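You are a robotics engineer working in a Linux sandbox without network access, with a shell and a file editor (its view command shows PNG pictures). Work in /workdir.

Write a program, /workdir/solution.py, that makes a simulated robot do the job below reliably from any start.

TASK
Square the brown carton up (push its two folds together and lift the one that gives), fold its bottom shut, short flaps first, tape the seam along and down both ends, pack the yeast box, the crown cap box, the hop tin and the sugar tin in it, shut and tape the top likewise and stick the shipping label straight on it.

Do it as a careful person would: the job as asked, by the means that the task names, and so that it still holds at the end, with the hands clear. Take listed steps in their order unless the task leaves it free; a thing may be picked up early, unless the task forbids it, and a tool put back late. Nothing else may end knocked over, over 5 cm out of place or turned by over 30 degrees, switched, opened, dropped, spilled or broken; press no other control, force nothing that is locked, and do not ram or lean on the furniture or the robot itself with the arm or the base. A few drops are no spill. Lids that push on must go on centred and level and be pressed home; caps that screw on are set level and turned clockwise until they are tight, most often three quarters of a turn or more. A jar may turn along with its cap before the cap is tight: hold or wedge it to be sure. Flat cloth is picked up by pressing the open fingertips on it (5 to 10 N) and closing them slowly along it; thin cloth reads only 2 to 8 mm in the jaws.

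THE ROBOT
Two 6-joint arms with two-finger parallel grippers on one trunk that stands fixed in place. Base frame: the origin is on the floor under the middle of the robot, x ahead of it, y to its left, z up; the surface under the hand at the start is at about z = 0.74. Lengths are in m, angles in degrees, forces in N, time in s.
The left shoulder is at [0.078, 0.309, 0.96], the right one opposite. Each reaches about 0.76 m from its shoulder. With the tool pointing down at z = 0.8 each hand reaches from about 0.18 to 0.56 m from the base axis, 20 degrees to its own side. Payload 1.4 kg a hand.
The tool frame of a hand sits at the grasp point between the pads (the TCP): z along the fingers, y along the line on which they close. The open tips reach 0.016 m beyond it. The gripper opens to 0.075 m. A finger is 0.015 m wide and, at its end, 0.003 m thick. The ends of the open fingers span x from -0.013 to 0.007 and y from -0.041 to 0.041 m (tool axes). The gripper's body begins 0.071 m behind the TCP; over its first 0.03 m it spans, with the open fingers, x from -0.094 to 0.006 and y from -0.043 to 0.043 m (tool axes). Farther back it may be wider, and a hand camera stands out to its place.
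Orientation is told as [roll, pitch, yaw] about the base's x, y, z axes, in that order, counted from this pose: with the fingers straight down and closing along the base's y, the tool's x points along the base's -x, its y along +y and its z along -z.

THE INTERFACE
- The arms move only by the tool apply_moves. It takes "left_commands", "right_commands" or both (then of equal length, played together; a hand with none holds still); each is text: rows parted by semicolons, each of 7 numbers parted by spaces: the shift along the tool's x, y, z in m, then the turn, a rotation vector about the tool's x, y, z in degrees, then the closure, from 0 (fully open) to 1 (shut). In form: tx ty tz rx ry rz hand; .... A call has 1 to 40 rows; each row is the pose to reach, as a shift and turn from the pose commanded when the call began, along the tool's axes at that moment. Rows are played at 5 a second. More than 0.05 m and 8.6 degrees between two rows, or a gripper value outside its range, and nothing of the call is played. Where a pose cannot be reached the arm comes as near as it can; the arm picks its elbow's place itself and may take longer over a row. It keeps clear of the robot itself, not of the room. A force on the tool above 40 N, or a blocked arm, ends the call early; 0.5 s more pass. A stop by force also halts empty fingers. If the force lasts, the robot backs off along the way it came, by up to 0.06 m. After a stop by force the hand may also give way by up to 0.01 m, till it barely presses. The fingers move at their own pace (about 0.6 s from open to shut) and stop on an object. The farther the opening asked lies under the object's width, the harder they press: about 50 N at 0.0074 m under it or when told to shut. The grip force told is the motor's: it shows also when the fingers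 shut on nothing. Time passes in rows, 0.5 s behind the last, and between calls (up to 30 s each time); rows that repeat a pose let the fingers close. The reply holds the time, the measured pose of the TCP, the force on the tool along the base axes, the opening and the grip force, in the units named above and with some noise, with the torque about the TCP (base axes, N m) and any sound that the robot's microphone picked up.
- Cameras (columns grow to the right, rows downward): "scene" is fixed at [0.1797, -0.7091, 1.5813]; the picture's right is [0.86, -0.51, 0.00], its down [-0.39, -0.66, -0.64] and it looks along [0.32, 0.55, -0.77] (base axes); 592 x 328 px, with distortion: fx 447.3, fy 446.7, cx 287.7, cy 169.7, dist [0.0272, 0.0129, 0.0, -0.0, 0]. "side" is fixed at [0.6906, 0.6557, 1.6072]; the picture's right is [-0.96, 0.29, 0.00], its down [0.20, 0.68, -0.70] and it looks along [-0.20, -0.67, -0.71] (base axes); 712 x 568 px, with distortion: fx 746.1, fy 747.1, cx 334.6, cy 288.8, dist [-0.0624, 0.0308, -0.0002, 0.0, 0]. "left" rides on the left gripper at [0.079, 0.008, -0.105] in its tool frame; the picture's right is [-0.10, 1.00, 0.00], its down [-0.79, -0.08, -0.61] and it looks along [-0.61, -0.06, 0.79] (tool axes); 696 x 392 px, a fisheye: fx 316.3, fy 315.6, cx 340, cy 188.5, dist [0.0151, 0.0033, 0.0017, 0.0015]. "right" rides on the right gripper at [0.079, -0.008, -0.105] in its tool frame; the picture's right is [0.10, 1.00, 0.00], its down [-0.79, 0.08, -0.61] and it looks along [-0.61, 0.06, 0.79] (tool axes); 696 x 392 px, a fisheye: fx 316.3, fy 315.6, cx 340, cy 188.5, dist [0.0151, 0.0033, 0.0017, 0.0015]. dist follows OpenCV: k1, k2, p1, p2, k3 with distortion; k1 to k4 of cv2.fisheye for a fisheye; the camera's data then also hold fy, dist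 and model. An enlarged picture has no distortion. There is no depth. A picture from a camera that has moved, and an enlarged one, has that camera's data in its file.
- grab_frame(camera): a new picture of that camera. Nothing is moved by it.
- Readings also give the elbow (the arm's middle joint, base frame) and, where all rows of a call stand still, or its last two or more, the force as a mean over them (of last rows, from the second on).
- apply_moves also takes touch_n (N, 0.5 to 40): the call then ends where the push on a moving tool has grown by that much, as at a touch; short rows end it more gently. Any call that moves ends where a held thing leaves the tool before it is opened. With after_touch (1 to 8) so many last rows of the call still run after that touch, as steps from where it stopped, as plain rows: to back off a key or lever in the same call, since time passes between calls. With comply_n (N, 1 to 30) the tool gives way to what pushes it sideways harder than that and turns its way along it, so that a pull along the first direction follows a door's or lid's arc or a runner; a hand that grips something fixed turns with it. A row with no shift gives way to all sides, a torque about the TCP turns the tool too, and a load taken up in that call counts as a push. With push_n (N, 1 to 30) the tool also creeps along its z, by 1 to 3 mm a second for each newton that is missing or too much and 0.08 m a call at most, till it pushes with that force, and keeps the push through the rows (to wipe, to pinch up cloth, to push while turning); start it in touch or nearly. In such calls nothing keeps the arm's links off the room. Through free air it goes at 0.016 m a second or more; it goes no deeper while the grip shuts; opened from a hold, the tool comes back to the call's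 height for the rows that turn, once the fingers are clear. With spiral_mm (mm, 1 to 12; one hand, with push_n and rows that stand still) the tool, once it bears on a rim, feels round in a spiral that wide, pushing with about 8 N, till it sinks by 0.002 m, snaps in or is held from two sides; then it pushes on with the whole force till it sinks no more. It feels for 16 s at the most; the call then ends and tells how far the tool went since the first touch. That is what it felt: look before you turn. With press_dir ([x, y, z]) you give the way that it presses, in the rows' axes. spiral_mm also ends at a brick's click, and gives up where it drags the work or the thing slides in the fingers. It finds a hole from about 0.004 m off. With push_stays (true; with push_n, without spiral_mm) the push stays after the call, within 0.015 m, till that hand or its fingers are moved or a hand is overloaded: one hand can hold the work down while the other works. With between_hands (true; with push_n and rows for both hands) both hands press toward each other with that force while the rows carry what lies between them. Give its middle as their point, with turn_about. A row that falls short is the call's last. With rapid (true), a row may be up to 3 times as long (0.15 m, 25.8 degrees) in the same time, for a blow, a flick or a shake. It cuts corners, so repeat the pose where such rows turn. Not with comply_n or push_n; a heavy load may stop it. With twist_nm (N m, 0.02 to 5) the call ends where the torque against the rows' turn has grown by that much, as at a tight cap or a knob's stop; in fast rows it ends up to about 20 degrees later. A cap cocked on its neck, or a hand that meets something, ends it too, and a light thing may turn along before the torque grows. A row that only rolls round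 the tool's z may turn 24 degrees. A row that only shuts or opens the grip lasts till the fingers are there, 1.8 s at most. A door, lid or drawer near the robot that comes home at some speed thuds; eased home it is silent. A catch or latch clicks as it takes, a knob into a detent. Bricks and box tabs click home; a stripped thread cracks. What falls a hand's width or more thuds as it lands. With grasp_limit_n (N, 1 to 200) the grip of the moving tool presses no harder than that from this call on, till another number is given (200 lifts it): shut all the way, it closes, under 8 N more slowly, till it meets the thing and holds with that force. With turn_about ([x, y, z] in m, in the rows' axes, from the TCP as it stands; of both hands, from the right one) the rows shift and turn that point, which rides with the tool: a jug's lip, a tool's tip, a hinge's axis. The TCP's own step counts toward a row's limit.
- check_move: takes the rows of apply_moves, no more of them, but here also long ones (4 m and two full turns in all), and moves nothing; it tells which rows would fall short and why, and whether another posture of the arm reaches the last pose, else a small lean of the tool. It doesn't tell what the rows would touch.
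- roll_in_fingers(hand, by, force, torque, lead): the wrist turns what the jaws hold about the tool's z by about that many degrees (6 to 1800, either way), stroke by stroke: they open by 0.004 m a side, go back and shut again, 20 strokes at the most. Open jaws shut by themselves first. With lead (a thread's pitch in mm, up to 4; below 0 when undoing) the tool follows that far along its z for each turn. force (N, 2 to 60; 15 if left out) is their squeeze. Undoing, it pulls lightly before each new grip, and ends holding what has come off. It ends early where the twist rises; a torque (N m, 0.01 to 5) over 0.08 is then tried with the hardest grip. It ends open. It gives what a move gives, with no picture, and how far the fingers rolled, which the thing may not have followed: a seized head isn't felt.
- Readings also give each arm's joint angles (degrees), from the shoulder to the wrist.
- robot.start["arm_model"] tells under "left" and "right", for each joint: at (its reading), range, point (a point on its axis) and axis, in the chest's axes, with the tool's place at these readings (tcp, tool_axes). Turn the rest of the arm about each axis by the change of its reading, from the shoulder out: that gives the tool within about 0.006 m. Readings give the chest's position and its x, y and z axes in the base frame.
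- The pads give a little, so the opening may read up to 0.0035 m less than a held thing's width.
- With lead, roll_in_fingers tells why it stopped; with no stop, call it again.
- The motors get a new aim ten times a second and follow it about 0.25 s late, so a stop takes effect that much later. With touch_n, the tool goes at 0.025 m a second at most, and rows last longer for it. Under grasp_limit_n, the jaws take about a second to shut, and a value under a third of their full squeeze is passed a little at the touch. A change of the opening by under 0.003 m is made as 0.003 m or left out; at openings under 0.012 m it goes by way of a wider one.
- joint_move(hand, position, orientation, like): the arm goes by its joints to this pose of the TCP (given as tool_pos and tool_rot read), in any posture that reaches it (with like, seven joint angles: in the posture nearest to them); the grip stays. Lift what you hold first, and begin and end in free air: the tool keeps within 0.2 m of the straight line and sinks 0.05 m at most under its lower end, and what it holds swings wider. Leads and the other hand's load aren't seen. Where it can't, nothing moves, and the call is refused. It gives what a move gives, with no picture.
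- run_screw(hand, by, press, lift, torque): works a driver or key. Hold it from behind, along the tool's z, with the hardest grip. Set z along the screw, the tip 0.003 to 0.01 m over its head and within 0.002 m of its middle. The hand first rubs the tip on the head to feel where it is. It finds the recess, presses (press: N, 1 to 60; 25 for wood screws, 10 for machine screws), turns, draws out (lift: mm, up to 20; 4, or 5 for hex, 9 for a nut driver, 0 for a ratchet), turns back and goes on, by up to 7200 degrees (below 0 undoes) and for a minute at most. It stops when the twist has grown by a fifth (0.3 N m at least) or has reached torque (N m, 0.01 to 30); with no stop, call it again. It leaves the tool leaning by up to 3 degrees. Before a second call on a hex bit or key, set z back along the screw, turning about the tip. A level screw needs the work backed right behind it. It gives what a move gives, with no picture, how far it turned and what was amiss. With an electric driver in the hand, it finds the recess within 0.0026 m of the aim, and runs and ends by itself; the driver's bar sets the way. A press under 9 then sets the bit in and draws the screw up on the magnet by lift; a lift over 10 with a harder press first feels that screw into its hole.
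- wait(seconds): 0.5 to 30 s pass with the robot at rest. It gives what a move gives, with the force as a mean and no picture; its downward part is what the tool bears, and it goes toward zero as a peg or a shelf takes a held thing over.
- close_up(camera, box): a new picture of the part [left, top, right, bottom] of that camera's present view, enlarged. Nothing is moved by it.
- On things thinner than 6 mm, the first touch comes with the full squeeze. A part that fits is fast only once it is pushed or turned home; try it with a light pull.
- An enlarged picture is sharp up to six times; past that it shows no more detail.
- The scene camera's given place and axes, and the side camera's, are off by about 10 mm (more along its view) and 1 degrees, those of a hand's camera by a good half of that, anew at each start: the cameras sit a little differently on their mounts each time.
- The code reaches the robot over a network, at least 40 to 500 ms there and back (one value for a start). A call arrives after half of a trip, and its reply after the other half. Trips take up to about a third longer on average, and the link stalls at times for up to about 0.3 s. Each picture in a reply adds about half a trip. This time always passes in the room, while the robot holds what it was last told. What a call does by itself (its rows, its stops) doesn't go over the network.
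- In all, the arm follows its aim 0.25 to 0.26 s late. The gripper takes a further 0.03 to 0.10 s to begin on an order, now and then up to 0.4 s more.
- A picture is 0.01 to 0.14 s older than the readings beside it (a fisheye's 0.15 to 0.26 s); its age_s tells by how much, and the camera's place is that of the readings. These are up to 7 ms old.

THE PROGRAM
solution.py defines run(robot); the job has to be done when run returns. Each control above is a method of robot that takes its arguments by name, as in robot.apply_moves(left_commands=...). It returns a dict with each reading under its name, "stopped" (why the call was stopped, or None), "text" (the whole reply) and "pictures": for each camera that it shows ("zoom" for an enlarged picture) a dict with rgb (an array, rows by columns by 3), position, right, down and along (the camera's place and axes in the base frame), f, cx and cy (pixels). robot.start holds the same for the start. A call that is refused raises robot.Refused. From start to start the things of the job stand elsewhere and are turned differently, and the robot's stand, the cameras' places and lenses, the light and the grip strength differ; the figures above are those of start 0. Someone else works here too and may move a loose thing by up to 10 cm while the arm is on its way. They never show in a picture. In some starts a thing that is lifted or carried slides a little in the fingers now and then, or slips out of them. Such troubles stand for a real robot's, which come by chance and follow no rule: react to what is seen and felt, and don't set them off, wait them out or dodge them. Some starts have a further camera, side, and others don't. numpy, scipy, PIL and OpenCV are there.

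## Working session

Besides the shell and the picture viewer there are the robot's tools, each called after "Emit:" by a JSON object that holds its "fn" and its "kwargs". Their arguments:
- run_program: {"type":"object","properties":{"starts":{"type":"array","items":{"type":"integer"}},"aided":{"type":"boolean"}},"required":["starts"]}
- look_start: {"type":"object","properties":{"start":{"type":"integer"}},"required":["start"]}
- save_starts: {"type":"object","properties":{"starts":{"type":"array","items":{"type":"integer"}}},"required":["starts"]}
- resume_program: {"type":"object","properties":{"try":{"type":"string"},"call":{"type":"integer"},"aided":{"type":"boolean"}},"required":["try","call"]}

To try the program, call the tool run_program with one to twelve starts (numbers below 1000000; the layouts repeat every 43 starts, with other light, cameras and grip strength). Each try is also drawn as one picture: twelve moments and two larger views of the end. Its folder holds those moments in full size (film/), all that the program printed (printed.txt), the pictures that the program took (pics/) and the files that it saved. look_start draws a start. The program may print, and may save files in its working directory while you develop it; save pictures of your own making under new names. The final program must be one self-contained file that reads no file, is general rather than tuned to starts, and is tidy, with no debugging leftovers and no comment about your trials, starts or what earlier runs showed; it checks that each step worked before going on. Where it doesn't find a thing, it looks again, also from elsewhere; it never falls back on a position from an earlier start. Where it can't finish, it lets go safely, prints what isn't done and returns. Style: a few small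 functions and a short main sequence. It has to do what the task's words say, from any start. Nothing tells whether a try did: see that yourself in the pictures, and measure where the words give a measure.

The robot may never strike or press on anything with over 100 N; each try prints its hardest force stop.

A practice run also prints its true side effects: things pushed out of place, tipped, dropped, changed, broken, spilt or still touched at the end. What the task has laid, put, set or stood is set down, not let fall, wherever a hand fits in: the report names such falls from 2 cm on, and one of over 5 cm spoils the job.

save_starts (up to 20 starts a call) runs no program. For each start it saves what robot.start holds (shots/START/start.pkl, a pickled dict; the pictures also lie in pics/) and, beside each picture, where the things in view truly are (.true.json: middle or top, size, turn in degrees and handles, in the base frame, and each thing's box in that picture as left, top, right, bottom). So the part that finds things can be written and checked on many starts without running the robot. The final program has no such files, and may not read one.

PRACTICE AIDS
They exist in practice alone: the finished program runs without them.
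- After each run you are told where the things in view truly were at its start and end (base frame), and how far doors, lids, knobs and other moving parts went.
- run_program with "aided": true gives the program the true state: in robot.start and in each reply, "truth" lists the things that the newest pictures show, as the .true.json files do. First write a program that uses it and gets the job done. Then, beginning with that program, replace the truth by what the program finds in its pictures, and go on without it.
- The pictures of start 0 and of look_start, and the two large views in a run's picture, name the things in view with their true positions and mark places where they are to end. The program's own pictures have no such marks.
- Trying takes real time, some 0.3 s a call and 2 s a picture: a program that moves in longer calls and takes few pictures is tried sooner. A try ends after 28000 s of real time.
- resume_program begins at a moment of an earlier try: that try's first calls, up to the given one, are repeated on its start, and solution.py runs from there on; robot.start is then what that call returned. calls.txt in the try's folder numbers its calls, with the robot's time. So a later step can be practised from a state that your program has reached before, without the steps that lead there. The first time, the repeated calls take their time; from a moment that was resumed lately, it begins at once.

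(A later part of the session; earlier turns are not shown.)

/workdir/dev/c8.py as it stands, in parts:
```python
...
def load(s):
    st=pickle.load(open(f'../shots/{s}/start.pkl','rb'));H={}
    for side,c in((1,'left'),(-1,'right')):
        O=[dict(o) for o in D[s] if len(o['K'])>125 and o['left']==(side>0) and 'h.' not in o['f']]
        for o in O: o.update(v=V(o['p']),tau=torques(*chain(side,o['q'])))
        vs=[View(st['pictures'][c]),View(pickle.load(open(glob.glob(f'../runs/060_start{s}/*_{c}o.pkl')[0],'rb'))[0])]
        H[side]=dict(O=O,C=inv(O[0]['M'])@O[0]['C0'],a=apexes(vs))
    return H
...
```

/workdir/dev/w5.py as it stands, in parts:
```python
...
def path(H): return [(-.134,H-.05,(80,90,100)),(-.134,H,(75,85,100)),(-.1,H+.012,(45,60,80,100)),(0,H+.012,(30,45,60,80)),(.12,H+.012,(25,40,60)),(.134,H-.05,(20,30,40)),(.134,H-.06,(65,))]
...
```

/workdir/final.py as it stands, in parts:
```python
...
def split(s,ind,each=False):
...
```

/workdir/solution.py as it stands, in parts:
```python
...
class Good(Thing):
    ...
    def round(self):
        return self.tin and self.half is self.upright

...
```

View /workdir/runs/078_start148/film.png

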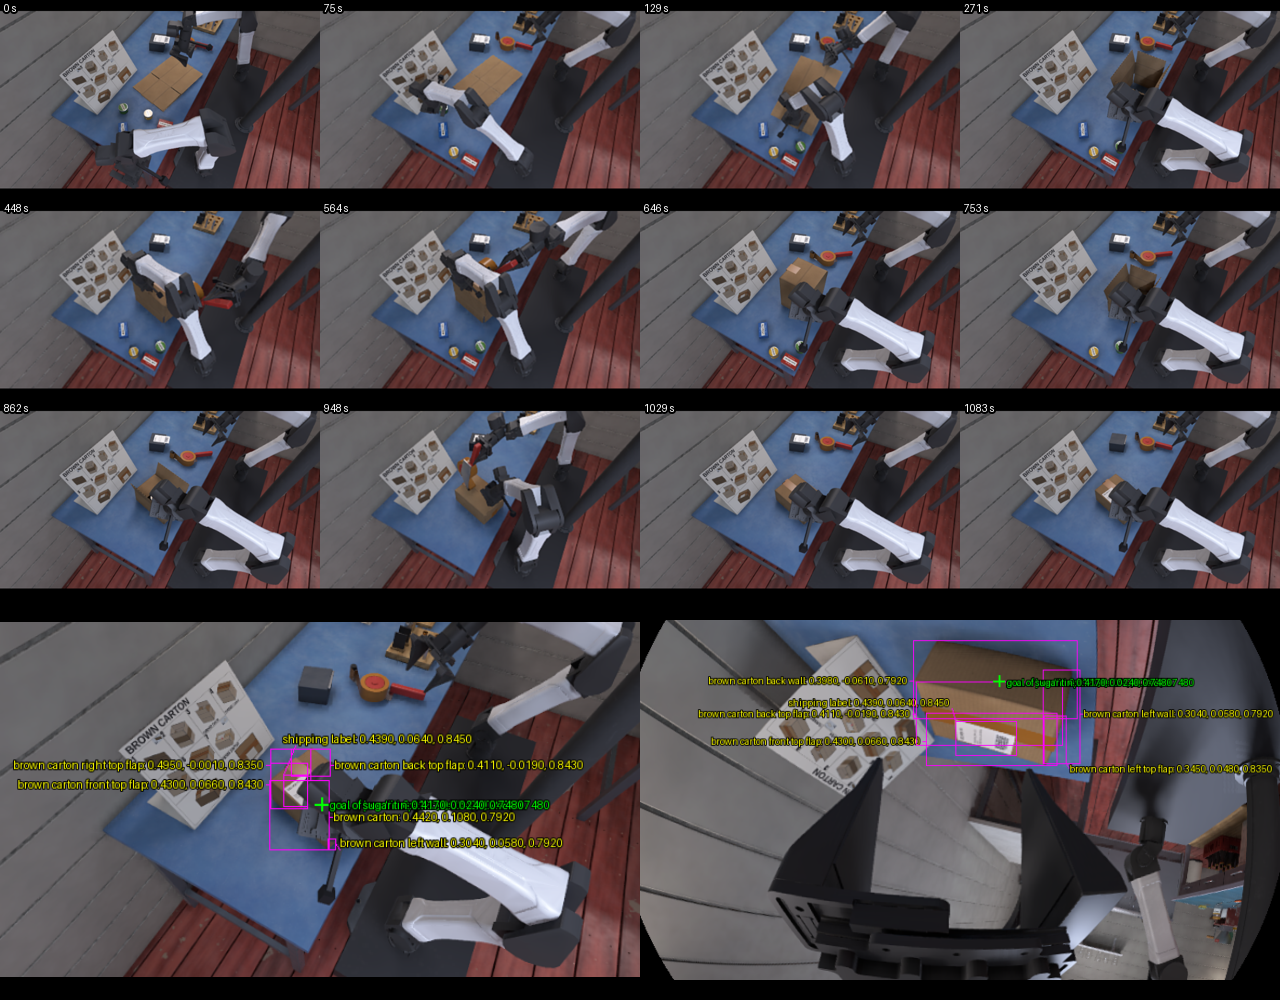

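```bash
cd /workdir && sed -n 1895,2012p solution.py && cat > pick2.py <<'E'
import glob,json,os,numpy as np
from PIL import Image,ImageDraw
num=lambda f:int(os.path.basename(f).split('_')[0])
W=Image.new('RGB',(4*460,3*400))
for k,run in enumerate(sorted(glob.glob('runs/078_start*'))):
    f=sorted(glob.glob(run+'/pics/*_scene.png'),key=num)[-1]
    d=json.load(open(f[:-4]+'.json'))
    p=np.array([.41,.02,.8])-d['position']
    z=p@d['along'];u=d['cx']+d['f']*(p@d['right'])/z;v=d['cy']+d['f']*(p@d['down'])/z
    r=d['f']*.2/z
    im=Image.open(f).convert('RGB').crop((int(u-r),int(v-r*.87),int(u+r),int(v+r*.87))).resize((460,400),Image.LANCZOS)
    ImageDraw.Draw(im).text((3,3),run[-3:]+' '+str([round(x,2) for x in d['position']]),fill='yellow')
    W.paste(im,(k%4*460,k//4*400))
W.save('m.png')
E
python3 pick2.py
```

```text
def tape_far_end(job):
    """Feel for the far end and roll up it; tells whether the tape was heard to come off the roll."""
    job.heard = []
    wall, _ = roll(job, (-0.125, LOW, 85))
    roll(job, (wall, LOW, 85, 4), (wall, LOW, 85, 8), hold=2)
    roll(job, (wall, 0, 85, 8))
    stuck = job.heard.count('rip') > 1
    roll(job, (wall, 0, 83), (wall - 0.005, 0.025, 80), speed=0.08)
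    return stuck


def tape_top(job):
    """Roll along the seam; once the tape holds the flaps, the left hand makes way. Tells whether the strip stayed
    whole.
    """
    left = job.left
    job.heard = []
    _, top = roll(job, (-0.1, 0.025, 80), (-0.1, 0, 80), speed=0.08)
    roll(job, (-0.1, top, 80, 1, 4), (-0.09, top, 80, 1, 8), (-0.06, top, 80, 1, 8), hold=2)
    beside = steadying(job)
    job.go({left: [left.pose, shift(-0.01, 0.01, 0.02) @ left.pose]}, speed=0.08)
    job.go({left: (shift(*job.carton.frame[:3, :3] @ (0.06, -0.02, 0.03)) @ beside, 1)})
    job.go({left: [raised(beside, 0.02), beside, steadying(job, 0, 14)]}, speed=0.1, hold=1)
    for point in ((0.03, top, 55, 1, 8), (0.11, top, 40, 1, 8)):
        roll(job, point, speed=0.06)
    roll(job, (0.115, top, 38), (0.15, top + 0.003, 35), (0.15, -0.012, 35), speed=0.08)
    return job.heard.count('rip') > 2 and 'snap' not in job.heard


def tape_near_end(job):
    """Roll down the near end and tip the gun till its blade cuts the tape; tells whether the tape was heard to come off
    the roll.
    """
    job.heard = []
    wall, _ = roll(job, (0.125, -0.012, 35))
    job.go({job.right: rolling(job, wall, -0.015, 35, -5), job.left: steadying(job, 3, 18)}, speed=0.06, hold=1)
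    roll(job, (wall, -0.02, 35, -9), (wall, LOW, 35, -9), speed=0.04, hold=2)
    for slope in (44, 52, 60):
        if 'snap' not in job.heard:
            roll(job, (wall, LOW, slope, -8, 1), speed=0.04, hold=2)
    job.go(
        {job.right: [rolling(job, 0.145, LOW, 55), rolling(job, 0.18, 0.04, 55)], job.left: steadying(job, 0, 15)},
        speed=0.1
    )
    return 'rip' in job.heard


def way_to_seam(job):
    """Poses of the gun on the way from where it lies to beside the far end of the seam."""
    aside = shift(0, -0.1, 0.02) @ over_seam(job, -0.16, 0.01, 85)
    return placed((0.45, -0.22, job.carton.top[2, 3] + 0.075), between(job.gun.frame @ Gun.LYING, aside, 0.5)), aside


def bring_gun(job):
    """Carry the gun behind the far end of the carton; if it has turned in the fingers on the way, lay it down and take
    it anew.
    """
    for _ in range(4):
        take_gun(job, TAPING_GRIP)
        way = [carrying(job, G) for G in way_to_seam(job)] + [rolling(job, -0.16, 0, 85), rolling(job, -0.156, LOW, 85)]
        job.go({job.right: way}, hold=1)
        if regard_gun(job):
            return
        job.go({job.right: way[::-1]})
        lay_gun(job, job.gun.frame)
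    raise Trouble('the tape gun does not stay straight in the fingers')


def run_tape(job):
    """Lay one strip up the far end, along the seam and down the near end; tells for each part whether it stuck."""
    left, right = job.left, job.right
    stuck = tape_far_end(job), tape_top(job), tape_near_end(job)
    job.go({
        right: [
            carrying(job, shift(*0.16 * job.carton.frame[:3, 1]) @ over_seam(job, 0.1, 0.06, 55)),
            carrying(job, way_to_seam(job)[0])
        ]
    })
    job.go({left: [left.pose, shift(0, 0.02, 0.05) @ left.pose]})
    return stuck


def tape_seen(job):
    """Whether the seam and the near end are more orange than the card beside them."""
    carton = job.carton
    job.go({job.left: (carton.top @ tip((0.15, -0.02, 0.07), leaning(30, -10, 180)), 0)}, hold=1)
    job.stayed(carton, 'left', 'scene')
    view, = job.look('left')
    strip = np.array([(x, 0, 0) for x in np.linspace(-0.11, 0.11, 8)] + [(0.124, 0, -z) for z in (0.012, 0.03)])
    middle, sides = (
        [view.see('warmth', move(carton.top, strip + (0, k * y, 0))) for k in (1, -1)] for y in (0.01, 0.045)
    )
    return min(np.mean(middle, 0) - np.mean(sides, 0)) > 0.04


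def tape_seam(job):
    """Hold the long flaps shut, tape them and look at the tape."""
    park_gun(job)
    job.inspect()
    hold_shut(job)
    bring_gun(job)
    stuck = run_tape(job)
    lay_gun(job, job.gun.frame)
    need(tape_seen(job), 'the tape does not lie all along the seam')
    need(stuck[0], 'the tape did not stick to the far end')


# ---- Packing ---------------------------------------------------------------------------------------------------------


def in_carton(job, x, y, z, pitch=0):
    """The left hand in or over the open carton."""
    return job.carton.frame @ shift(x, y, z) @ ry(pitch) @ rz(180) @ DOWN


def lies_inside(job, good):
    """Look into the carton for a good's colour. With no table in view, even a pale blue counts."""
    job.go({job.left: (in_carton(job, 0.07, 0, 0.245, 8), 0)}, hold=1)
```

View /workdir/m.png

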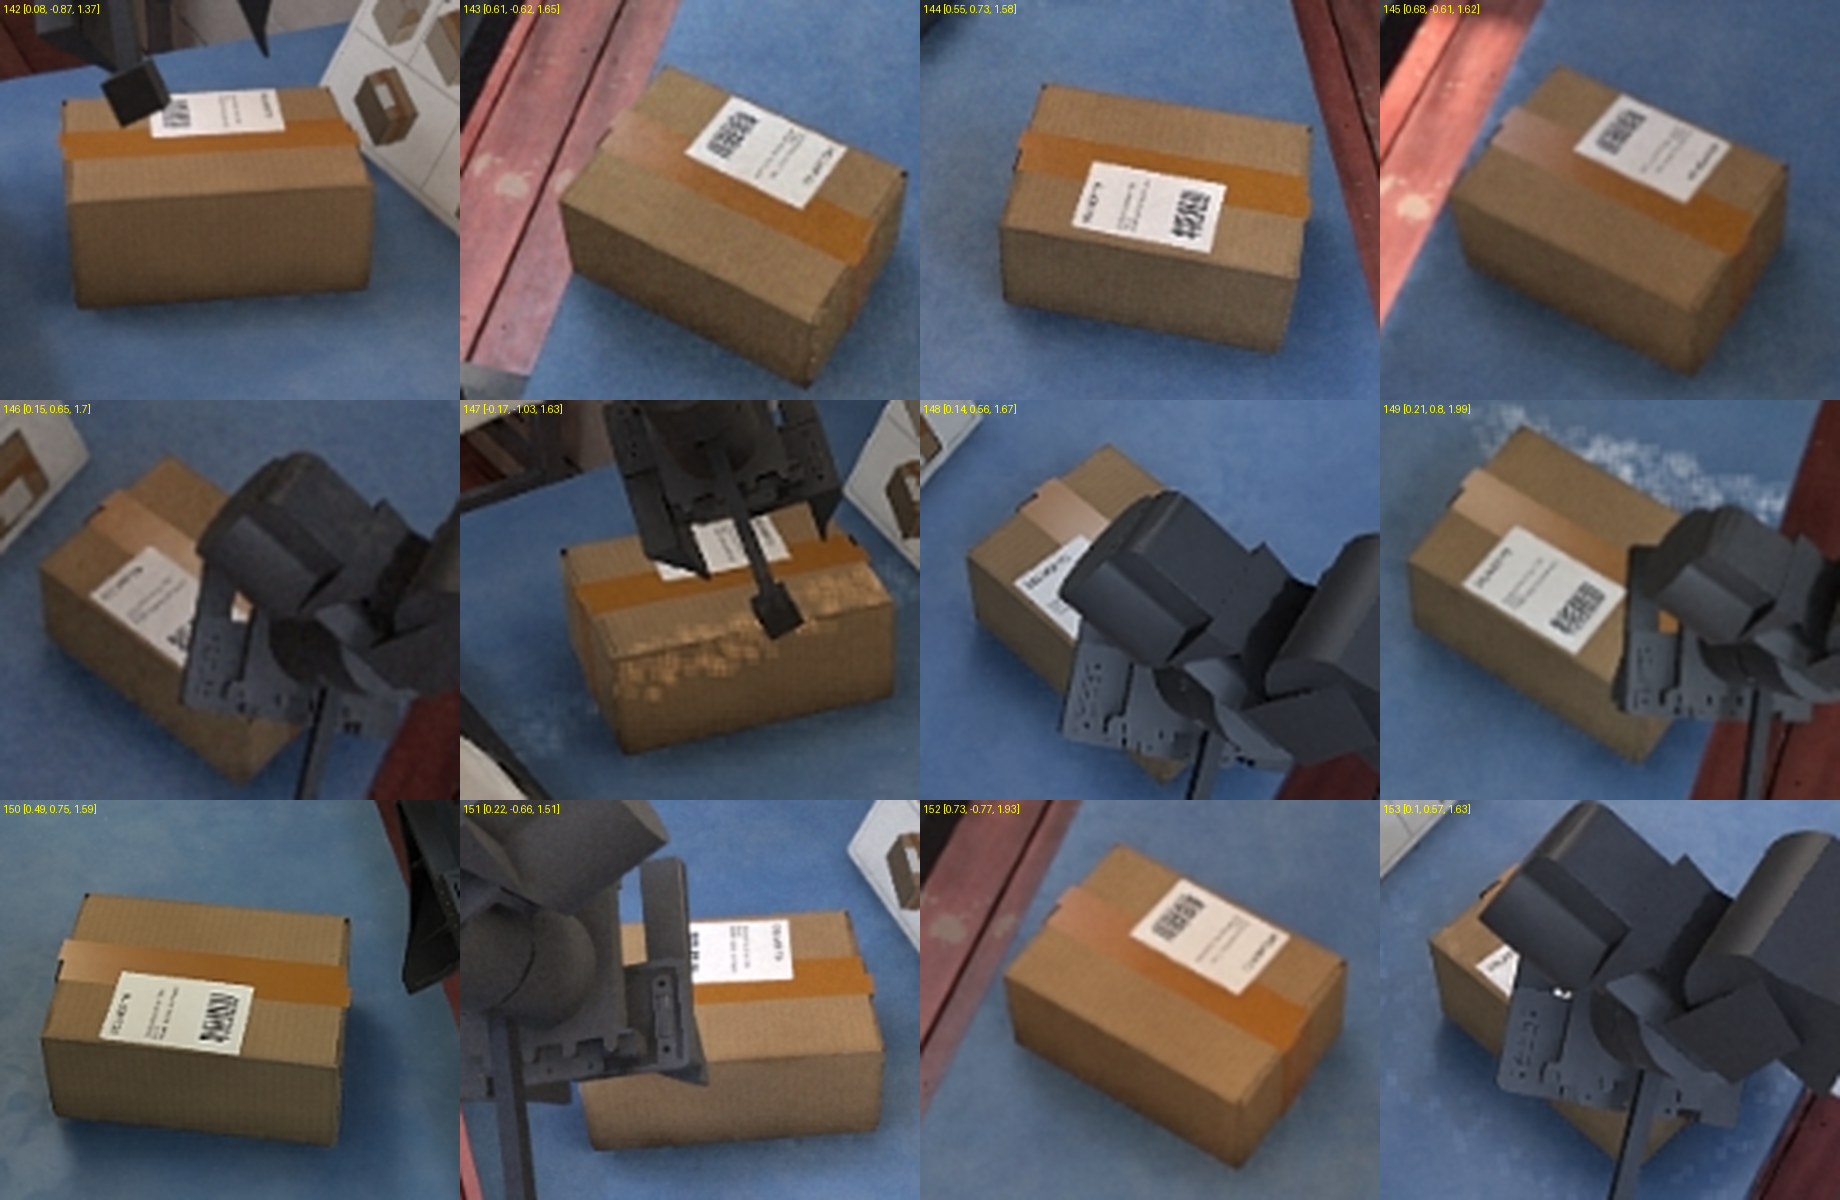

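Emit:
{"fn": "run_program", "kwargs": {"starts": [154,155,156,157,158,159,160,161,162,163,164,165]}}

```text
start 154: the program ran to its end; ended at 981 s after 539 calls; force stops 0; side effects: none; picture: runs/079_start154/film.png
truly, at the start (base frame, m): brown carton middle [0.428, -0.124, 0.742], turned -97.0 degrees; yeast box middle [0.409, 0.311, 0.755], turned -126.0 degrees; brown carton inside top [0.384, -0.119, 0.828], turned -97.0 degrees; crown cap box middle [0.399, 0.169, 0.76], turned -21.0 degrees; hop tin middle [0.264, 0.193, 0.76], turned 39.0 degrees; sugar tin middle [0.57, 0.085, 0.759], turned 118.0 degrees; shipping label middle [0.607, -0.429, 0.815], turned -115.0 degrees; brown carton front bottom flap middle [0.335, -0.113, 0.742], turned to 0.0 degrees (shut 90.0, open 0.0); brown carton back bottom flap middle [0.314, -0.281, 0.752], turned to 0.0 degrees (shut 90.0, open 0.0); brown carton left bottom flap middle [0.343, -0.078, 0.749], turned to 0.0 degrees (shut 90.0, open 0.0); brown carton right bottom flap middle [0.314, -0.317, 0.745], turned to -0.0 degrees (shut 90.0, open 0.0); brown carton back wall middle [0.408, -0.293, 0.752], turned to 178.0 degrees (shut 90.0, open 0.0); brown carton left wall middle [0.432, -0.089, 0.749], turned to 2.0 degrees (shut 90.0, open 0.0); brown carton right wall middle [0.403, -0.328, 0.745], turned to 2.0 degrees (shut 90.0, open 0.0); brown carton front top flap middle [0.521, -0.135, 0.742], turned to 0.0 degrees (shut 90.0, open 0.0); brown carton left top flap middle [0.522, -0.1, 0.749], turned to 0.0 degrees (shut 90.0, open 0.0)
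truly, at the end (base frame, m): brown carton middle [0.448, 0.1, 0.792], turned -15.0 degrees; yeast box middle [0.43, -0.02, 0.761], turned 166.0 degrees; brown carton inside top [0.426, 0.016, 0.748], turned -15.0 degrees; hop tin middle [0.423, -0.019, 0.795], turned 24.0 degrees; shipping label middle [0.444, 0.053, 0.845], turned -106.0 degrees; brown carton left top flap middle [0.353, 0.037, 0.835], turned to 94.9 degrees (shut 90.0, open 0.0); brown carton front top flap middle [0.437, 0.059, 0.843], turned to 90.4 degrees (shut 90.0, open 0.0); brown carton back top flap middle [0.421, -0.027, 0.843], turned to 90.2 degrees (shut 90.0, open 0.0); brown carton left wall middle [0.311, 0.047, 0.792], turned to 87.7 degrees (shut 90.0, open 0.0); brown carton back wall middle [0.41, -0.069, 0.792], turned to 92.3 degrees (shut 90.0, open 0.0); brown carton left bottom flap middle [0.353, 0.037, 0.746], turned to 90.8 degrees (shut 90.0, open 0.0); brown carton right top flap middle [0.505, -0.006, 0.836], turned to 94.8 degrees (shut 90.0, open 0.0); brown carton front bottom flap middle [0.437, 0.059, 0.742], turned to 90.0 degrees (shut 90.0, open 0.0); brown carton back bottom flap middle [0.421, -0.027, 0.742], turned to 90.0 degrees (shut 90.0, open 0.0); red tape gun middle [0.397, -0.55, 0.769], turned 5.0 degrees; brown carton right wall middle [0.547, -0.016, 0.792], turned to 87.7 degrees (shut 90.0, open 0.0)
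truly, parts that move: brown carton front bottom flap turns from 90 (shut) to 0 (open) degrees: 0 at the start, -33.6 to 90.4 on the way, 90 at the end; brown carton back bottom flap turns from 90 (shut) to 0 (open) degrees: 0 at the start, -40.2 to 90.4 on the way, 90 at the end; brown carton left bottom flap turns from 90 (shut) to 0 (open) degrees: 0 at the start, -4.9 to 157.5 on the way, 90.8 at the end; brown carton right bottom flap turns from 90 (shut) to 0 (open) degrees: -0 at the start, -4.4 to 157.6 on the way, 89.7 at the end; brown carton back wall turns from 90 (shut) to 0 (open) degrees: 178 at the start, 47.3 to 178 on the way, 92.3 at the end; brown carton left wall turns from 90 (shut) to 0 (open) degrees: 2 at the start, 1.9 to 132.7 on the way, 87.7 at the end; brown carton right wall turns from 90 (shut) to 0 (open) degrees: 2 at the start, 2 to 132.7 on the way, 87.7 at the end; brown carton front top flap turns from 90 (shut) to 0 (open) degrees: 0 at the start, -38.1 to 90.4 on the way, 90.4 at the end
Trouble in taping the top: stopped in row 11 (right hand): the held thing left the tool; the commanded pose is now the measured one
Trouble in taping the top: stopped in row 7 (right hand): the held thing left the tool; the commanded pose is now the measured one
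The carton is packed, taped and labelled.

start 155: the program ran to its end; ended at 942 s after 459 calls; force stops 0; side effects: none; picture: runs/079_start155/film.png
truly, at the start (base frame, m): brown carton middle [0.397, -0.036, 0.742], turned -84.0 degrees; yeast box middle [0.464, 0.456, 0.755], turned -6.0 degrees; brown carton inside top [0.352, -0.041, 0.828], turned -84.0 degrees; crown cap box middle [0.408, 0.315, 0.76], turned -165.0 degrees; hop tin middle [0.359, 0.143, 0.76], turned 152.0 degrees; sugar tin middle [0.459, 0.192, 0.759], turned 73.0 degrees; shipping label middle [0.669, -0.254, 0.815], turned -110.0 degrees; red tape gun middle [0.449, -0.448, 0.769], turned 5.0 degrees; brown carton right bottom flap middle [0.328, -0.249, 0.745], turned to -0.0 degrees (shut 90.0, open 0.0); brown carton back bottom flap middle [0.321, -0.215, 0.752], turned to 0.0 degrees (shut 90.0, open 0.0); spacer tube middle [0.38, -0.695, 0.805], turned -90.0 degrees; brown carton back wall middle [0.414, -0.205, 0.752], turned to 178.0 degrees (shut 90.0, open 0.0); spacer tube middle [0.435, -0.695, 0.805], turned -90.0 degrees; cheek panel middle [0.495, -0.695, 0.805], turned -90.0 degrees; roller washer middle [0.38, -0.75, 0.778], turned -90.0 degrees; brown carton back top flap middle [0.507, -0.196, 0.752], turned to 0.0 degrees (shut 90.0, open 0.0)
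truly, at the end (base frame, m): brown carton middle [0.451, 0.104, 0.792], turned -17.0 degrees; yeast box middle [0.422, -0.015, 0.762], turned -16.0 degrees; brown carton inside top [0.426, 0.021, 0.748], turned -17.0 degrees; crown cap box middle [0.441, 0.048, 0.767], turned 163.0 degrees; hop tin middle [0.418, -0.012, 0.797], turned 102.0 degrees; sugar tin middle [0.437, 0.049, 0.806], turned 56.0 degrees; shipping label middle [0.444, 0.059, 0.845], turned -109.0 degrees; brown carton left top flap middle [0.354, 0.044, 0.835], turned to 95.1 degrees (shut 90.0, open 0.0); brown carton front top flap middle [0.438, 0.063, 0.843], turned to 90.4 degrees (shut 90.0, open 0.0); brown carton left wall middle [0.312, 0.055, 0.792], turned to 87.7 degrees (shut 90.0, open 0.0); brown carton back top flap middle [0.42, -0.022, 0.843], turned to 90.1 degrees (shut 90.0, open 0.0); brown carton back wall middle [0.407, -0.064, 0.792], turned to 92.3 degrees (shut 90.0, open 0.0); brown carton left bottom flap middle [0.354, 0.044, 0.745], turned to 89.7 degrees (shut 90.0, open 0.0); red tape gun middle [0.449, -0.45, 0.769], turned 5.0 degrees; brown carton right top flap middle [0.504, -0.004, 0.835], turned to 95.2 degrees (shut 90.0, open 0.0); brown carton front bottom flap middle [0.438, 0.063, 0.742], turned to 90.0 degrees (shut 90.0, open 0.0)
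truly, parts that move: brown carton right bottom flap turns from 90 (shut) to 0 (open) degrees: -0 at the start, -3.4 to 156.9 on the way, 89.8 at the end; brown carton back bottom flap turns from 90 (shut) to 0 (open) degrees: 0 at the start, -37.3 to 90.4 on the way, 90 at the end; brown carton back wall turns from 90 (shut) to 0 (open) degrees: 178 at the start, 49.8 to 178 on the way, 92.3 at the end; brown carton back top flap turns from 90 (shut) to 0 (open) degrees: 0 at the start, -32 to 90.4 on the way, 90.1 at the end; brown carton front bottom flap turns from 90 (shut) to 0 (open) degrees: 0 at the start, -34.1 to 90.4 on the way, 90 at the end; brown carton left bottom flap turns from 90 (shut) to 0 (open) degrees: 0 at the start, -6 to 157.2 on the way, 89.7 at the end; brown carton left wall turns from 90 (shut) to 0 (open) degrees: 2 at the start, 2 to 130.2 on the way, 87.7 at the end; brown carton front top flap turns from 90 (shut) to 0 (open) degrees: 0 at the start, -33.8 to 90.4 on the way, 90.4 at the end
The carton is packed, taped and labelled.

start 156: the program ran to its end; ended at 908 s after 477 calls; force stops 0; side effects: none; picture: runs/079_start156/film.png
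truly, at the start (base frame, m): brown carton middle [0.48, -0.075, 0.742], turned -90.0 degrees; yeast box middle [0.4, 0.096, 0.755], turned -21.0 degrees; brown carton inside top [0.435, -0.075, 0.828], turned -90.0 degrees; crown cap box middle [0.386, 0.245, 0.76], turned -158.0 degrees; hop tin middle [0.671, 0.009, 0.76], turned 14.0 degrees; sugar tin middle [0.524, 0.264, 0.759], turned 95.0 degrees; shipping label middle [0.665, -0.43, 0.815], turned -90.0 degrees; brown carton back bottom flap middle [0.386, -0.245, 0.752], turned to 0.0 degrees (shut 90.0, open 0.0); brown carton right bottom flap middle [0.39, -0.28, 0.745], turned to -0.0 degrees (shut 90.0, open 0.0); brown carton back wall middle [0.48, -0.245, 0.752], turned to 178.0 degrees (shut 90.0, open 0.0); brown carton front bottom flap middle [0.386, -0.075, 0.742], turned to 0.0 degrees (shut 90.0, open 0.0); brown carton left bottom flap middle [0.39, -0.04, 0.749], turned to 0.0 degrees (shut 90.0, open 0.0); brown carton right wall middle [0.48, -0.28, 0.745], turned to 2.0 degrees (shut 90.0, open 0.0); brown carton left wall middle [0.48, -0.04, 0.749], turned to 2.0 degrees (shut 90.0, open 0.0); brown carton back top flap middle [0.574, -0.245, 0.752], turned to 0.0 degrees (shut 90.0, open 0.0); brown carton right top flap middle [0.57, -0.28, 0.745], turned to -0.0 degrees (shut 90.0, open 0.0)
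truly, at the end (base frame, m): brown carton middle [0.453, 0.107, 0.792], turned -16.0 degrees; yeast box middle [0.422, -0.012, 0.762], turned -15.0 degrees; crown cap box middle [0.443, 0.047, 0.765], turned 165.0 degrees; hop tin middle [0.427, -0.013, 0.797], turned -17.0 degrees; shipping label middle [0.452, 0.065, 0.845], turned -106.0 degrees; brown carton left top flap middle [0.357, 0.045, 0.835], turned to 95.6 degrees (shut 90.0, open 0.0); brown carton front top flap middle [0.441, 0.065, 0.843], turned to 90.3 degrees (shut 90.0, open 0.0); brown carton left wall middle [0.315, 0.055, 0.792], turned to 87.7 degrees (shut 90.0, open 0.0); brown carton back top flap middle [0.424, -0.021, 0.843], turned to 90.2 degrees (shut 90.0, open 0.0); brown carton back wall middle [0.412, -0.062, 0.792], turned to 92.3 degrees (shut 90.0, open 0.0); brown carton left bottom flap middle [0.357, 0.045, 0.745], turned to 89.7 degrees (shut 90.0, open 0.0); brown carton front bottom flap middle [0.441, 0.065, 0.742], turned to 90.0 degrees (shut 90.0, open 0.0); brown carton right top flap middle [0.508, -0.001, 0.835], turned to 95.1 degrees (shut 90.0, open 0.0); brown carton back bottom flap middle [0.424, -0.021, 0.742], turned to 90.0 degrees (shut 90.0, open 0.0)
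truly, parts that move: brown carton back bottom flap turns from 90 (shut) to 0 (open) degrees: 0 at the start, -45.8 to 90.4 on the way, 90 at the end; brown carton right bottom flap turns from 90 (shut) to 0 (open) degrees: -0 at the start, -1.4 to 158.1 on the way, 89.7 at the end; brown carton back wall turns from 90 (shut) to 0 (open) degrees: 178 at the start, 49.6 to 178 on the way, 92.3 at the end; brown carton front bottom flap turns from 90 (shut) to 0 (open) degrees: 0 at the start, -28.1 to 90.4 on the way, 90 at the end; brown carton left bottom flap turns from 90 (shut) to 0 (open) degrees: 0 at the start, -4.6 to 156.3 on the way, 89.7 at the end; brown carton right wall turns from 90 (shut) to 0 (open) degrees: 2 at the start, 2 to 130.4 on the way, 87.7 at the end; brown carton left wall turns from 90 (shut) to 0 (open) degrees: 2 at the start, 1.9 to 130.4 on the way, 87.7 at the end; brown carton back top flap turns from 90 (shut) to 0 (open) degrees: 0 at the start, -34.1 to 90.5 on the way, 90.2 at the end
The carton is packed, taped and labelled.

start 157: the program ran to its end; ended at 1335 s after 653 calls; force stops 0; side effects: none; picture: runs/079_start157/film.png
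truly, at the start (base frame, m): brown carton middle [0.497, -0.087, 0.742], turned -100.0 degrees; yeast box middle [0.725, 0.022, 0.755], turned -97.0 degrees; brown carton inside top [0.453, -0.079, 0.828], turned -100.0 degrees; crown cap box middle [0.435, 0.313, 0.76], turned 45.0 degrees; hop tin middle [0.461, 0.122, 0.76], turned -89.0 degrees; sugar tin middle [0.575, 0.268, 0.759], turned 26.0 degrees; shipping label middle [0.671, -0.38, 0.815], turned -112.0 degrees; brown carton back bottom flap middle [0.374, -0.238, 0.752], turned to 0.0 degrees (shut 90.0, open 0.0); brown carton right bottom flap middle [0.372, -0.273, 0.745], turned to -0.0 degrees (shut 90.0, open 0.0); brown carton front bottom flap middle [0.405, -0.071, 0.742], turned to 0.0 degrees (shut 90.0, open 0.0); brown carton back wall middle [0.467, -0.255, 0.752], turned to 178.0 degrees (shut 90.0, open 0.0); brown carton left bottom flap middle [0.415, -0.037, 0.749], turned to 0.0 degrees (shut 90.0, open 0.0); brown carton right wall middle [0.46, -0.289, 0.745], turned to 2.0 degrees (shut 90.0, open 0.0); brown carton left wall middle [0.504, -0.053, 0.749], turned to 2.0 degrees (shut 90.0, open 0.0); brown carton back top flap middle [0.559, -0.272, 0.752], turned to 0.0 degrees (shut 90.0, open 0.0); brown carton right top flap middle [0.549, -0.305, 0.745], turned to -0.0 degrees (shut 90.0, open 0.0)
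truly, at the end (base frame, m): brown carton middle [0.448, 0.105, 0.792], turned -17.0 degrees; yeast box middle [0.418, -0.011, 0.762], turned -18.0 degrees; brown carton inside top [0.422, 0.022, 0.748], turned -17.0 degrees; crown cap box middle [0.439, 0.048, 0.766], turned -18.0 degrees; hop tin middle [0.42, -0.012, 0.797], turned -102.0 degrees; sugar tin middle [0.44, 0.049, 0.805], turned 8.0 degrees; shipping label middle [0.436, 0.058, 0.845], turned -107.0 degrees; brown carton left top flap middle [0.35, 0.046, 0.835], turned to 95.2 degrees (shut 90.0, open 0.0); brown carton front top flap middle [0.435, 0.063, 0.843], turned to 90.4 degrees (shut 90.0, open 0.0); brown carton left wall middle [0.309, 0.057, 0.792], turned to 87.7 degrees (shut 90.0, open 0.0); brown carton back top flap middle [0.415, -0.022, 0.843], turned to 90.1 degrees (shut 90.0, open 0.0); brown carton back wall middle [0.402, -0.063, 0.792], turned to 92.3 degrees (shut 90.0, open 0.0); brown carton left bottom flap middle [0.35, 0.046, 0.745], turned to 89.7 degrees (shut 90.0, open 0.0); brown carton front bottom flap middle [0.435, 0.063, 0.742], turned to 90.0 degrees (shut 90.0, open 0.0); brown carton right top flap middle [0.5, -0.004, 0.836], turned to 94.8 degrees (shut 90.0, open 0.0); brown carton back bottom flap middle [0.415, -0.022, 0.742], turned to 90.0 degrees (shut 90.0, open 0.0)
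truly, parts that move: brown carton back bottom flap turns from 90 (shut) to 0 (open) degrees: 0 at the start, -40.2 to 90.4 on the way, 90 at the end; brown carton right bottom flap turns from 90 (shut) to 0 (open) degrees: -0 at the start, -4.4 to 157.5 on the way, 89.7 at the end; brown carton front bottom flap turns from 90 (shut) to 0 (open) degrees: 0 at the start, -34 to 90.4 on the way, 90 at the end; brown carton back wall turns from 90 (shut) to 0 (open) degrees: 178 at the start, 49 to 178 on the way, 92.3 at the end; brown carton left bottom flap turns from 90 (shut) to 0 (open) degrees: 0 at the start, -4.7 to 156.8 on the way, 89.7 at the end; brown carton right wall turns from 90 (shut) to 0 (open) degrees: 2 at the start, 2 to 131 on the way, 87.7 at the end; brown carton left wall turns from 90 (shut) to 0 (open) degrees: 2 at the start, 1.9 to 131 on the way, 87.7 at the end; brown carton back top flap turns from 90 (shut) to 0 (open) degrees: 0 at the start, -35.8 to 90.4 on the way, 90.1 at the end
Trouble in making room: the yeast box could not be gripped
Trouble in making room: the yeast box could not be gripped
The carton is packed, taped and labelled.

start 158: the program ran to its end; ended at 1027 s after 477 calls; force stops 0; side effects: none; picture: runs/079_start158/film.png
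truly, at the start (base frame, m): brown carton middle [0.487, -0.013, 0.742], turned -124.0 degrees; yeast box middle [0.553, 0.4, 0.755], turned 19.0 degrees; brown carton inside top [0.45, 0.012, 0.828], turned -124.0 degrees; crown cap box middle [0.341, 0.412, 0.76], turned -52.0 degrees; hop tin middle [0.454, 0.239, 0.76], turned -149.0 degrees; sugar tin middle [0.594, 0.184, 0.759], turned -178.0 degrees; shipping label middle [0.681, -0.274, 0.815], turned -70.0 degrees; brown carton back bottom flap middle [0.314, -0.1, 0.752], turned to 0.0 degrees (shut 90.0, open 0.0); brown carton right bottom flap middle [0.297, -0.132, 0.745], turned to -0.0 degrees (shut 90.0, open 0.0); brown carton back wall middle [0.391, -0.153, 0.752], turned to 178.0 degrees (shut 90.0, open 0.0); brown carton right wall middle [0.371, -0.183, 0.745], turned to 2.0 degrees (shut 90.0, open 0.0); brown carton front bottom flap middle [0.409, 0.04, 0.742], turned to 0.0 degrees (shut 90.0, open 0.0); brown carton back top flap middle [0.469, -0.206, 0.752], turned to 0.0 degrees (shut 90.0, open 0.0); brown carton left bottom flap middle [0.433, 0.067, 0.749], turned to 0.0 degrees (shut 90.0, open 0.0); brown carton right top flap middle [0.446, -0.233, 0.745], turned to -0.0 degrees (shut 90.0, open 0.0); brown carton left wall middle [0.507, 0.016, 0.749], turned to 2.0 degrees (shut 90.0, open 0.0)
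truly, at the end (base frame, m): brown carton middle [0.448, 0.102, 0.792], turned -16.0 degrees; yeast box middle [0.424, -0.02, 0.761], turned 166.0 degrees; brown carton inside top [0.424, 0.019, 0.748], turned -16.0 degrees; crown cap box middle [0.438, 0.044, 0.765], turned -16.0 degrees; hop tin middle [0.42, -0.016, 0.795], turned -167.0 degrees; sugar tin middle [0.437, 0.046, 0.804], turned 169.0 degrees; shipping label middle [0.443, 0.059, 0.845], turned -107.0 degrees; brown carton left top flap middle [0.352, 0.041, 0.835], turned to 95.7 degrees (shut 90.0, open 0.0); brown carton front top flap middle [0.436, 0.06, 0.843], turned to 90.4 degrees (shut 90.0, open 0.0); brown carton left wall middle [0.31, 0.052, 0.792], turned to 87.7 degrees (shut 90.0, open 0.0); brown carton back top flap middle [0.418, -0.025, 0.843], turned to 90.1 degrees (shut 90.0, open 0.0); brown carton back wall middle [0.406, -0.067, 0.792], turned to 92.3 degrees (shut 90.0, open 0.0); brown carton left bottom flap middle [0.352, 0.041, 0.746], turned to 91.0 degrees (shut 90.0, open 0.0); red tape gun middle [0.446, -0.452, 0.769], turned 4.0 degrees; brown carton right top flap middle [0.502, -0.006, 0.835], turned to 95.2 degrees (shut 90.0, open 0.0); brown carton front bottom flap middle [0.436, 0.06, 0.742], turned to 90.0 degrees (shut 90.0, open 0.0)
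truly, parts that move: brown carton back bottom flap turns from 90 (shut) to 0 (open) degrees: 0 at the start, -35.7 to 90.4 on the way, 90 at the end; brown carton right bottom flap turns from 90 (shut) to 0 (open) degrees: -0 at the start, -4.4 to 157.3 on the way, 89.7 at the end; brown carton back wall turns from 90 (shut) to 0 (open) degrees: 178 at the start, 48.5 to 178 on the way, 92.3 at the end; brown carton right wall turns from 90 (shut) to 0 (open) degrees: 2 at the start, 2 to 131.5 on the way, 87.7 at the end; brown carton front bottom flap turns from 90 (shut) to 0 (open) degrees: 0 at the start, -32.5 to 90.4 on the way, 90 at the end; brown carton back top flap turns from 90 (shut) to 0 (open) degrees: 0 at the start, -34.6 to 90.4 on the way, 90.1 at the end; brown carton left bottom flap turns from 90 (shut) to 0 (open) degrees: 0 at the start, -5.3 to 157.7 on the way, 91 at the end; brown carton right top flap turns from 90 (shut) to 0 (open) degrees: -0 at the start, -1.4 to 156.8 on the way, 95.2 at the end
The carton is packed, taped and labelled.

start 159: the program ran to its end; ended at 896 s after 459 calls; force stops 0; side effects: none; picture: runs/079_start159/film.png
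truly, at the start (base frame, m): brown carton middle [0.33, 0.025, 0.742], turned -90.0 degrees; yeast box middle [0.233, 0.424, 0.755], turned 140.0 degrees; brown carton inside top [0.285, 0.025, 0.828], turned -90.0 degrees; crown cap box middle [0.303, 0.308, 0.76], turned -178.0 degrees; hop tin middle [0.403, 0.214, 0.76], turned 136.0 degrees; sugar tin middle [0.465, 0.362, 0.759], turned -52.0 degrees; shipping label middle [0.515, -0.33, 0.815], turned -90.0 degrees; brown carton front bottom flap middle [0.236, 0.025, 0.742], turned to 0.0 degrees (shut 90.0, open 0.0); brown carton left bottom flap middle [0.24, 0.06, 0.749], turned to 0.0 degrees (shut 90.0, open 0.0); brown carton left wall middle [0.33, 0.06, 0.749], turned to 2.0 degrees (shut 90.0, open 0.0); brown carton back bottom flap middle [0.236, -0.145, 0.752], turned to 0.0 degrees (shut 90.0, open 0.0); brown carton back wall middle [0.33, -0.145, 0.752], turned to 178.0 degrees (shut 90.0, open 0.0); brown carton left top flap middle [0.42, 0.06, 0.749], turned to 0.0 degrees (shut 90.0, open 0.0); brown carton front top flap middle [0.424, 0.025, 0.742], turned to 0.0 degrees (shut 90.0, open 0.0); brown carton right bottom flap middle [0.24, -0.18, 0.745], turned to -0.0 degrees (shut 90.0, open 0.0); brown carton right wall middle [0.33, -0.18, 0.745], turned to 2.0 degrees (shut 90.0, open 0.0)
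truly, at the end (base frame, m): brown carton middle [0.434, 0.101, 0.792], turned -17.0 degrees; yeast box middle [0.404, -0.017, 0.762], turned 164.0 degrees; brown carton inside top [0.409, 0.018, 0.748], turned -17.0 degrees; crown cap box middle [0.423, 0.045, 0.767], turned 163.0 degrees; hop tin middle [0.402, -0.014, 0.797], turned 124.0 degrees; sugar tin middle [0.423, 0.045, 0.806], turned -68.0 degrees; shipping label middle [0.43, 0.058, 0.845], turned -107.0 degrees; brown carton left top flap middle [0.337, 0.041, 0.835], turned to 95.0 degrees (shut 90.0, open 0.0); brown carton front top flap middle [0.421, 0.059, 0.843], turned to 90.3 degrees (shut 90.0, open 0.0); brown carton left wall middle [0.295, 0.051, 0.792], turned to 87.7 degrees (shut 90.0, open 0.0); brown carton back top flap middle [0.403, -0.026, 0.843], turned to 90.1 degrees (shut 90.0, open 0.0); brown carton back wall middle [0.39, -0.068, 0.792], turned to 92.3 degrees (shut 90.0, open 0.0); red tape gun middle [0.346, -0.451, 0.769], turned 5.0 degrees; brown carton left bottom flap middle [0.337, 0.041, 0.745], turned to 89.7 degrees (shut 90.0, open 0.0); label feeder middle [0.541, -0.33, 0.777], turned -90.0 degrees; brown carton right top flap middle [0.487, -0.007, 0.836], turned to 94.8 degrees (shut 90.0, open 0.0)
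truly, parts that move: brown carton front bottom flap turns from 90 (shut) to 0 (open) degrees: 0 at the start, -36.2 to 90.4 on the way, 90 at the end; brown carton left bottom flap turns from 90 (shut) to 0 (open) degrees: 0 at the start, -5.6 to 157.4 on the way, 89.7 at the end; brown carton left wall turns from 90 (shut) to 0 (open) degrees: 2 at the start, 2 to 131.2 on the way, 87.7 at the end; brown carton back bottom flap turns from 90 (shut) to 0 (open) degrees: 0 at the start, -36 to 90.4 on the way, 90 at the end; brown carton back wall turns from 90 (shut) to 0 (open) degrees: 178 at the start, 48.8 to 178 on the way, 92.3 at the end; brown carton left top flap turns from 90 (shut) to 0 (open) degrees: 0 at the start, 0 to 156.9 on the way, 95 at the end; brown carton front top flap turns from 90 (shut) to 0 (open) degrees: 0 at the start, -37.4 to 90.4 on the way, 90.3 at the end; brown carton right bottom flap turns from 90 (shut) to 0 (open) degrees: -0 at the start, -3.9 to 157.1 on the way, 89.7 at the end
The carton is packed, taped and labelled.

start 160: the program ran to its end; ended at 1026 s after 467 calls; force stops 0; side effects: none; picture: runs/079_start160/film.png
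truly, at the start (base frame, m): brown carton middle [0.404, -0.044, 0.742], turned -69.0 degrees; yeast box middle [0.582, 0.192, 0.755], turned -99.0 degrees; brown carton inside top [0.363, -0.06, 0.828], turned -69.0 degrees; crown cap box middle [0.433, 0.363, 0.76], turned 57.0 degrees; hop tin middle [0.425, 0.202, 0.76], turned -126.0 degrees; sugar tin middle [0.587, 0.064, 0.759], turned 105.0 degrees; shipping label middle [0.728, -0.316, 0.815], turned -106.0 degrees; brown carton front bottom flap middle [0.317, -0.078, 0.742], turned to 0.0 degrees (shut 90.0, open 0.0); brown carton left bottom flap middle [0.308, -0.044, 0.749], turned to 0.0 degrees (shut 90.0, open 0.0); brown carton left wall middle [0.392, -0.012, 0.749], turned to 2.0 degrees (shut 90.0, open 0.0); brown carton back bottom flap middle [0.378, -0.237, 0.752], turned to 0.0 degrees (shut 90.0, open 0.0); brown carton back wall middle [0.466, -0.203, 0.752], turned to 178.0 degrees (shut 90.0, open 0.0); brown carton right bottom flap middle [0.394, -0.268, 0.745], turned to -0.0 degrees (shut 90.0, open 0.0); brown carton left top flap middle [0.476, 0.021, 0.749], turned to 0.0 degrees (shut 90.0, open 0.0); brown carton front top flap middle [0.492, -0.011, 0.742], turned to 0.0 degrees (shut 90.0, open 0.0); brown carton right wall middle [0.478, -0.236, 0.745], turned to 2.0 degrees (shut 90.0, open 0.0)
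truly, at the end (base frame, m): brown carton middle [0.451, 0.102, 0.792], turned -16.0 degrees; yeast box middle [0.422, -0.016, 0.762], turned -16.0 degrees; brown carton inside top [0.427, 0.019, 0.748], turned -16.0 degrees; crown cap box middle [0.44, 0.044, 0.767], turned -16.0 degrees; hop tin middle [0.421, -0.017, 0.797], turned -172.0 degrees; sugar tin middle [0.438, 0.042, 0.806], turned 74.0 degrees; shipping label middle [0.445, 0.053, 0.845], turned -108.0 degrees; brown carton left top flap middle [0.355, 0.041, 0.835], turned to 95.0 degrees (shut 90.0, open 0.0); brown carton front top flap middle [0.44, 0.06, 0.843], turned to 90.4 degrees (shut 90.0, open 0.0); brown carton left wall middle [0.313, 0.051, 0.792], turned to 87.7 degrees (shut 90.0, open 0.0); brown carton back top flap middle [0.422, -0.025, 0.843], turned to 90.1 degrees (shut 90.0, open 0.0); brown carton back wall middle [0.41, -0.067, 0.792], turned to 92.3 degrees (shut 90.0, open 0.0); brown carton left bottom flap middle [0.355, 0.041, 0.745], turned to 89.7 degrees (shut 90.0, open 0.0); brown carton right top flap middle [0.506, -0.006, 0.835], turned to 95.1 degrees (shut 90.0, open 0.0); brown carton front bottom flap middle [0.44, 0.06, 0.742], turned to 90.0 degrees (shut 90.0, open 0.0); brown carton back bottom flap middle [0.422, -0.025, 0.742], turned to 90.0 degrees (shut 90.0, open 0.0)
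truly, parts that move: brown carton front bottom flap turns from 90 (shut) to 0 (open) degrees: 0 at the start, -30.1 to 90.4 on the way, 90 at the end; brown carton left bottom flap turns from 90 (shut) to 0 (open) degrees: 0 at the start, -5.6 to 157.3 on the way, 89.7 at the end; brown carton left wall turns from 90 (shut) to 0 (open) degrees: 2 at the start, 2 to 130.9 on the way, 87.7 at the end; brown carton back bottom flap turns from 90 (shut) to 0 (open) degrees: 0 at the start, -33.4 to 90.4 on the way, 90 at the end; brown carton back wall turns from 90 (shut) to 0 (open) degrees: 178 at the start, 49.1 to 178 on the way, 92.3 at the end; brown carton right bottom flap turns from 90 (shut) to 0 (open) degrees: -0 at the start, -2.7 to 157.3 on the way, 89.7 at the end; brown carton left top flap turns from 90 (shut) to 0 (open) degrees: 0 at the start, 0 to 156.8 on the way, 95 at the end; brown carton front top flap turns from 90 (shut) to 0 (open) degrees: 0 at the start, -32.2 to 90.4 on the way, 90.4 at the end
The carton is packed, taped and labelled.

start 161: the program ran to its end; ended at 878 s after 483 calls; force stops 0; side effects: none; picture: runs/079_start161/film.png
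truly, at the start (base frame, m): brown carton middle [0.332, 0.025, 0.742], turned -70.0 degrees; yeast box middle [0.443, 0.306, 0.755], turned -57.0 degrees; brown carton inside top [0.29, 0.009, 0.828], turned -70.0 degrees; crown cap box middle [0.305, 0.427, 0.76], turned -23.0 degrees; hop tin middle [0.565, 0.089, 0.76], turned 115.0 degrees; sugar tin middle [0.524, 0.178, 0.759], turned -61.0 degrees; shipping label middle [0.642, -0.249, 0.815], turned -117.0 degrees; brown carton front bottom flap middle [0.244, -0.008, 0.742], turned to 0.0 degrees (shut 90.0, open 0.0); brown carton left bottom flap middle [0.235, 0.026, 0.749], turned to 0.0 degrees (shut 90.0, open 0.0); brown carton left wall middle [0.32, 0.058, 0.749], turned to 2.0 degrees (shut 90.0, open 0.0); brown carton back bottom flap middle [0.303, -0.167, 0.752], turned to 0.0 degrees (shut 90.0, open 0.0); brown carton back wall middle [0.391, -0.135, 0.752], turned to 178.0 degrees (shut 90.0, open 0.0); brown carton right bottom flap middle [0.319, -0.199, 0.745], turned to -0.0 degrees (shut 90.0, open 0.0); brown carton left top flap middle [0.404, 0.089, 0.749], turned to 0.0 degrees (shut 90.0, open 0.0); brown carton front top flap middle [0.42, 0.057, 0.742], turned to 0.0 degrees (shut 90.0, open 0.0); brown carton right wall middle [0.404, -0.168, 0.745], turned to 2.0 degrees (shut 90.0, open 0.0)
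truly, at the end (base frame, m): brown carton middle [0.445, 0.102, 0.792], turned -16.0 degrees; yeast box middle [0.423, -0.017, 0.761], turned -13.0 degrees; brown carton inside top [0.421, 0.019, 0.748], turned -16.0 degrees; crown cap box middle [0.435, 0.048, 0.765], turned -15.0 degrees; hop tin middle [0.415, -0.015, 0.795], turned 99.0 degrees; sugar tin middle [0.436, 0.045, 0.805], turned -77.0 degrees; shipping label middle [0.447, 0.055, 0.845], turned -110.0 degrees; brown carton left top flap middle [0.349, 0.041, 0.835], turned to 95.2 degrees (shut 90.0, open 0.0); brown carton front top flap middle [0.433, 0.061, 0.843], turned to 90.4 degrees (shut 90.0, open 0.0); brown carton left wall middle [0.307, 0.051, 0.792], turned to 87.7 degrees (shut 90.0, open 0.0); brown carton back top flap middle [0.416, -0.025, 0.843], turned to 90.2 degrees (shut 90.0, open 0.0); brown carton back wall middle [0.404, -0.066, 0.792], turned to 92.3 degrees (shut 90.0, open 0.0); red tape gun middle [0.4, -0.45, 0.769], turned 5.0 degrees; brown carton left bottom flap middle [0.349, 0.041, 0.746], turned to 89.8 degrees (shut 90.0, open 0.0); brown carton right top flap middle [0.5, -0.005, 0.836], turned to 94.5 degrees (shut 90.0, open 0.0); brown carton front bottom flap middle [0.433, 0.061, 0.742], turned to 90.0 degrees (shut 90.0, open 0.0)
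truly, parts that move: brown carton front bottom flap turns from 90 (shut) to 0 (open) degrees: 0 at the start, -33 to 90.4 on the way, 90 at the end; brown carton left bottom flap turns from 90 (shut) to 0 (open) degrees: 0 at the start, -5.1 to 156.5 on the way, 89.8 at the end; brown carton left wall turns from 90 (shut) to 0 (open) degrees: 2 at the start, 2 to 130 on the way, 87.7 at the end; brown carton back bottom flap turns from 90 (shut) to 0 (open) degrees: 0 at the start, -38.3 to 90.4 on the way, 90 at the end; brown carton back wall turns from 90 (shut) to 0 (open) degrees: 178 at the start, 50 to 178 on the way, 92.3 at the end; brown carton right bottom flap turns from 90 (shut) to 0 (open) degrees: -0 at the start, -3.1 to 158 on the way, 89.7 at the end; brown carton left top flap turns from 90 (shut) to 0 (open) degrees: 0 at the start, 0 to 157.2 on the way, 95.2 at the end; brown carton front top flap turns from 90 (shut) to 0 (open) degrees: 0 at the start, -37.2 to 90.4 on the way, 90.4 at the end
Trouble in making room: stopped in row 4 (left hand): the held thing left the tool; the commanded pose is now the measured one
The carton is packed, taped and labelled.

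start 162: the program ran to its end; ended at 1025 s after 535 calls; force stops 0; side effects: none; picture: runs/079_start162/film.png
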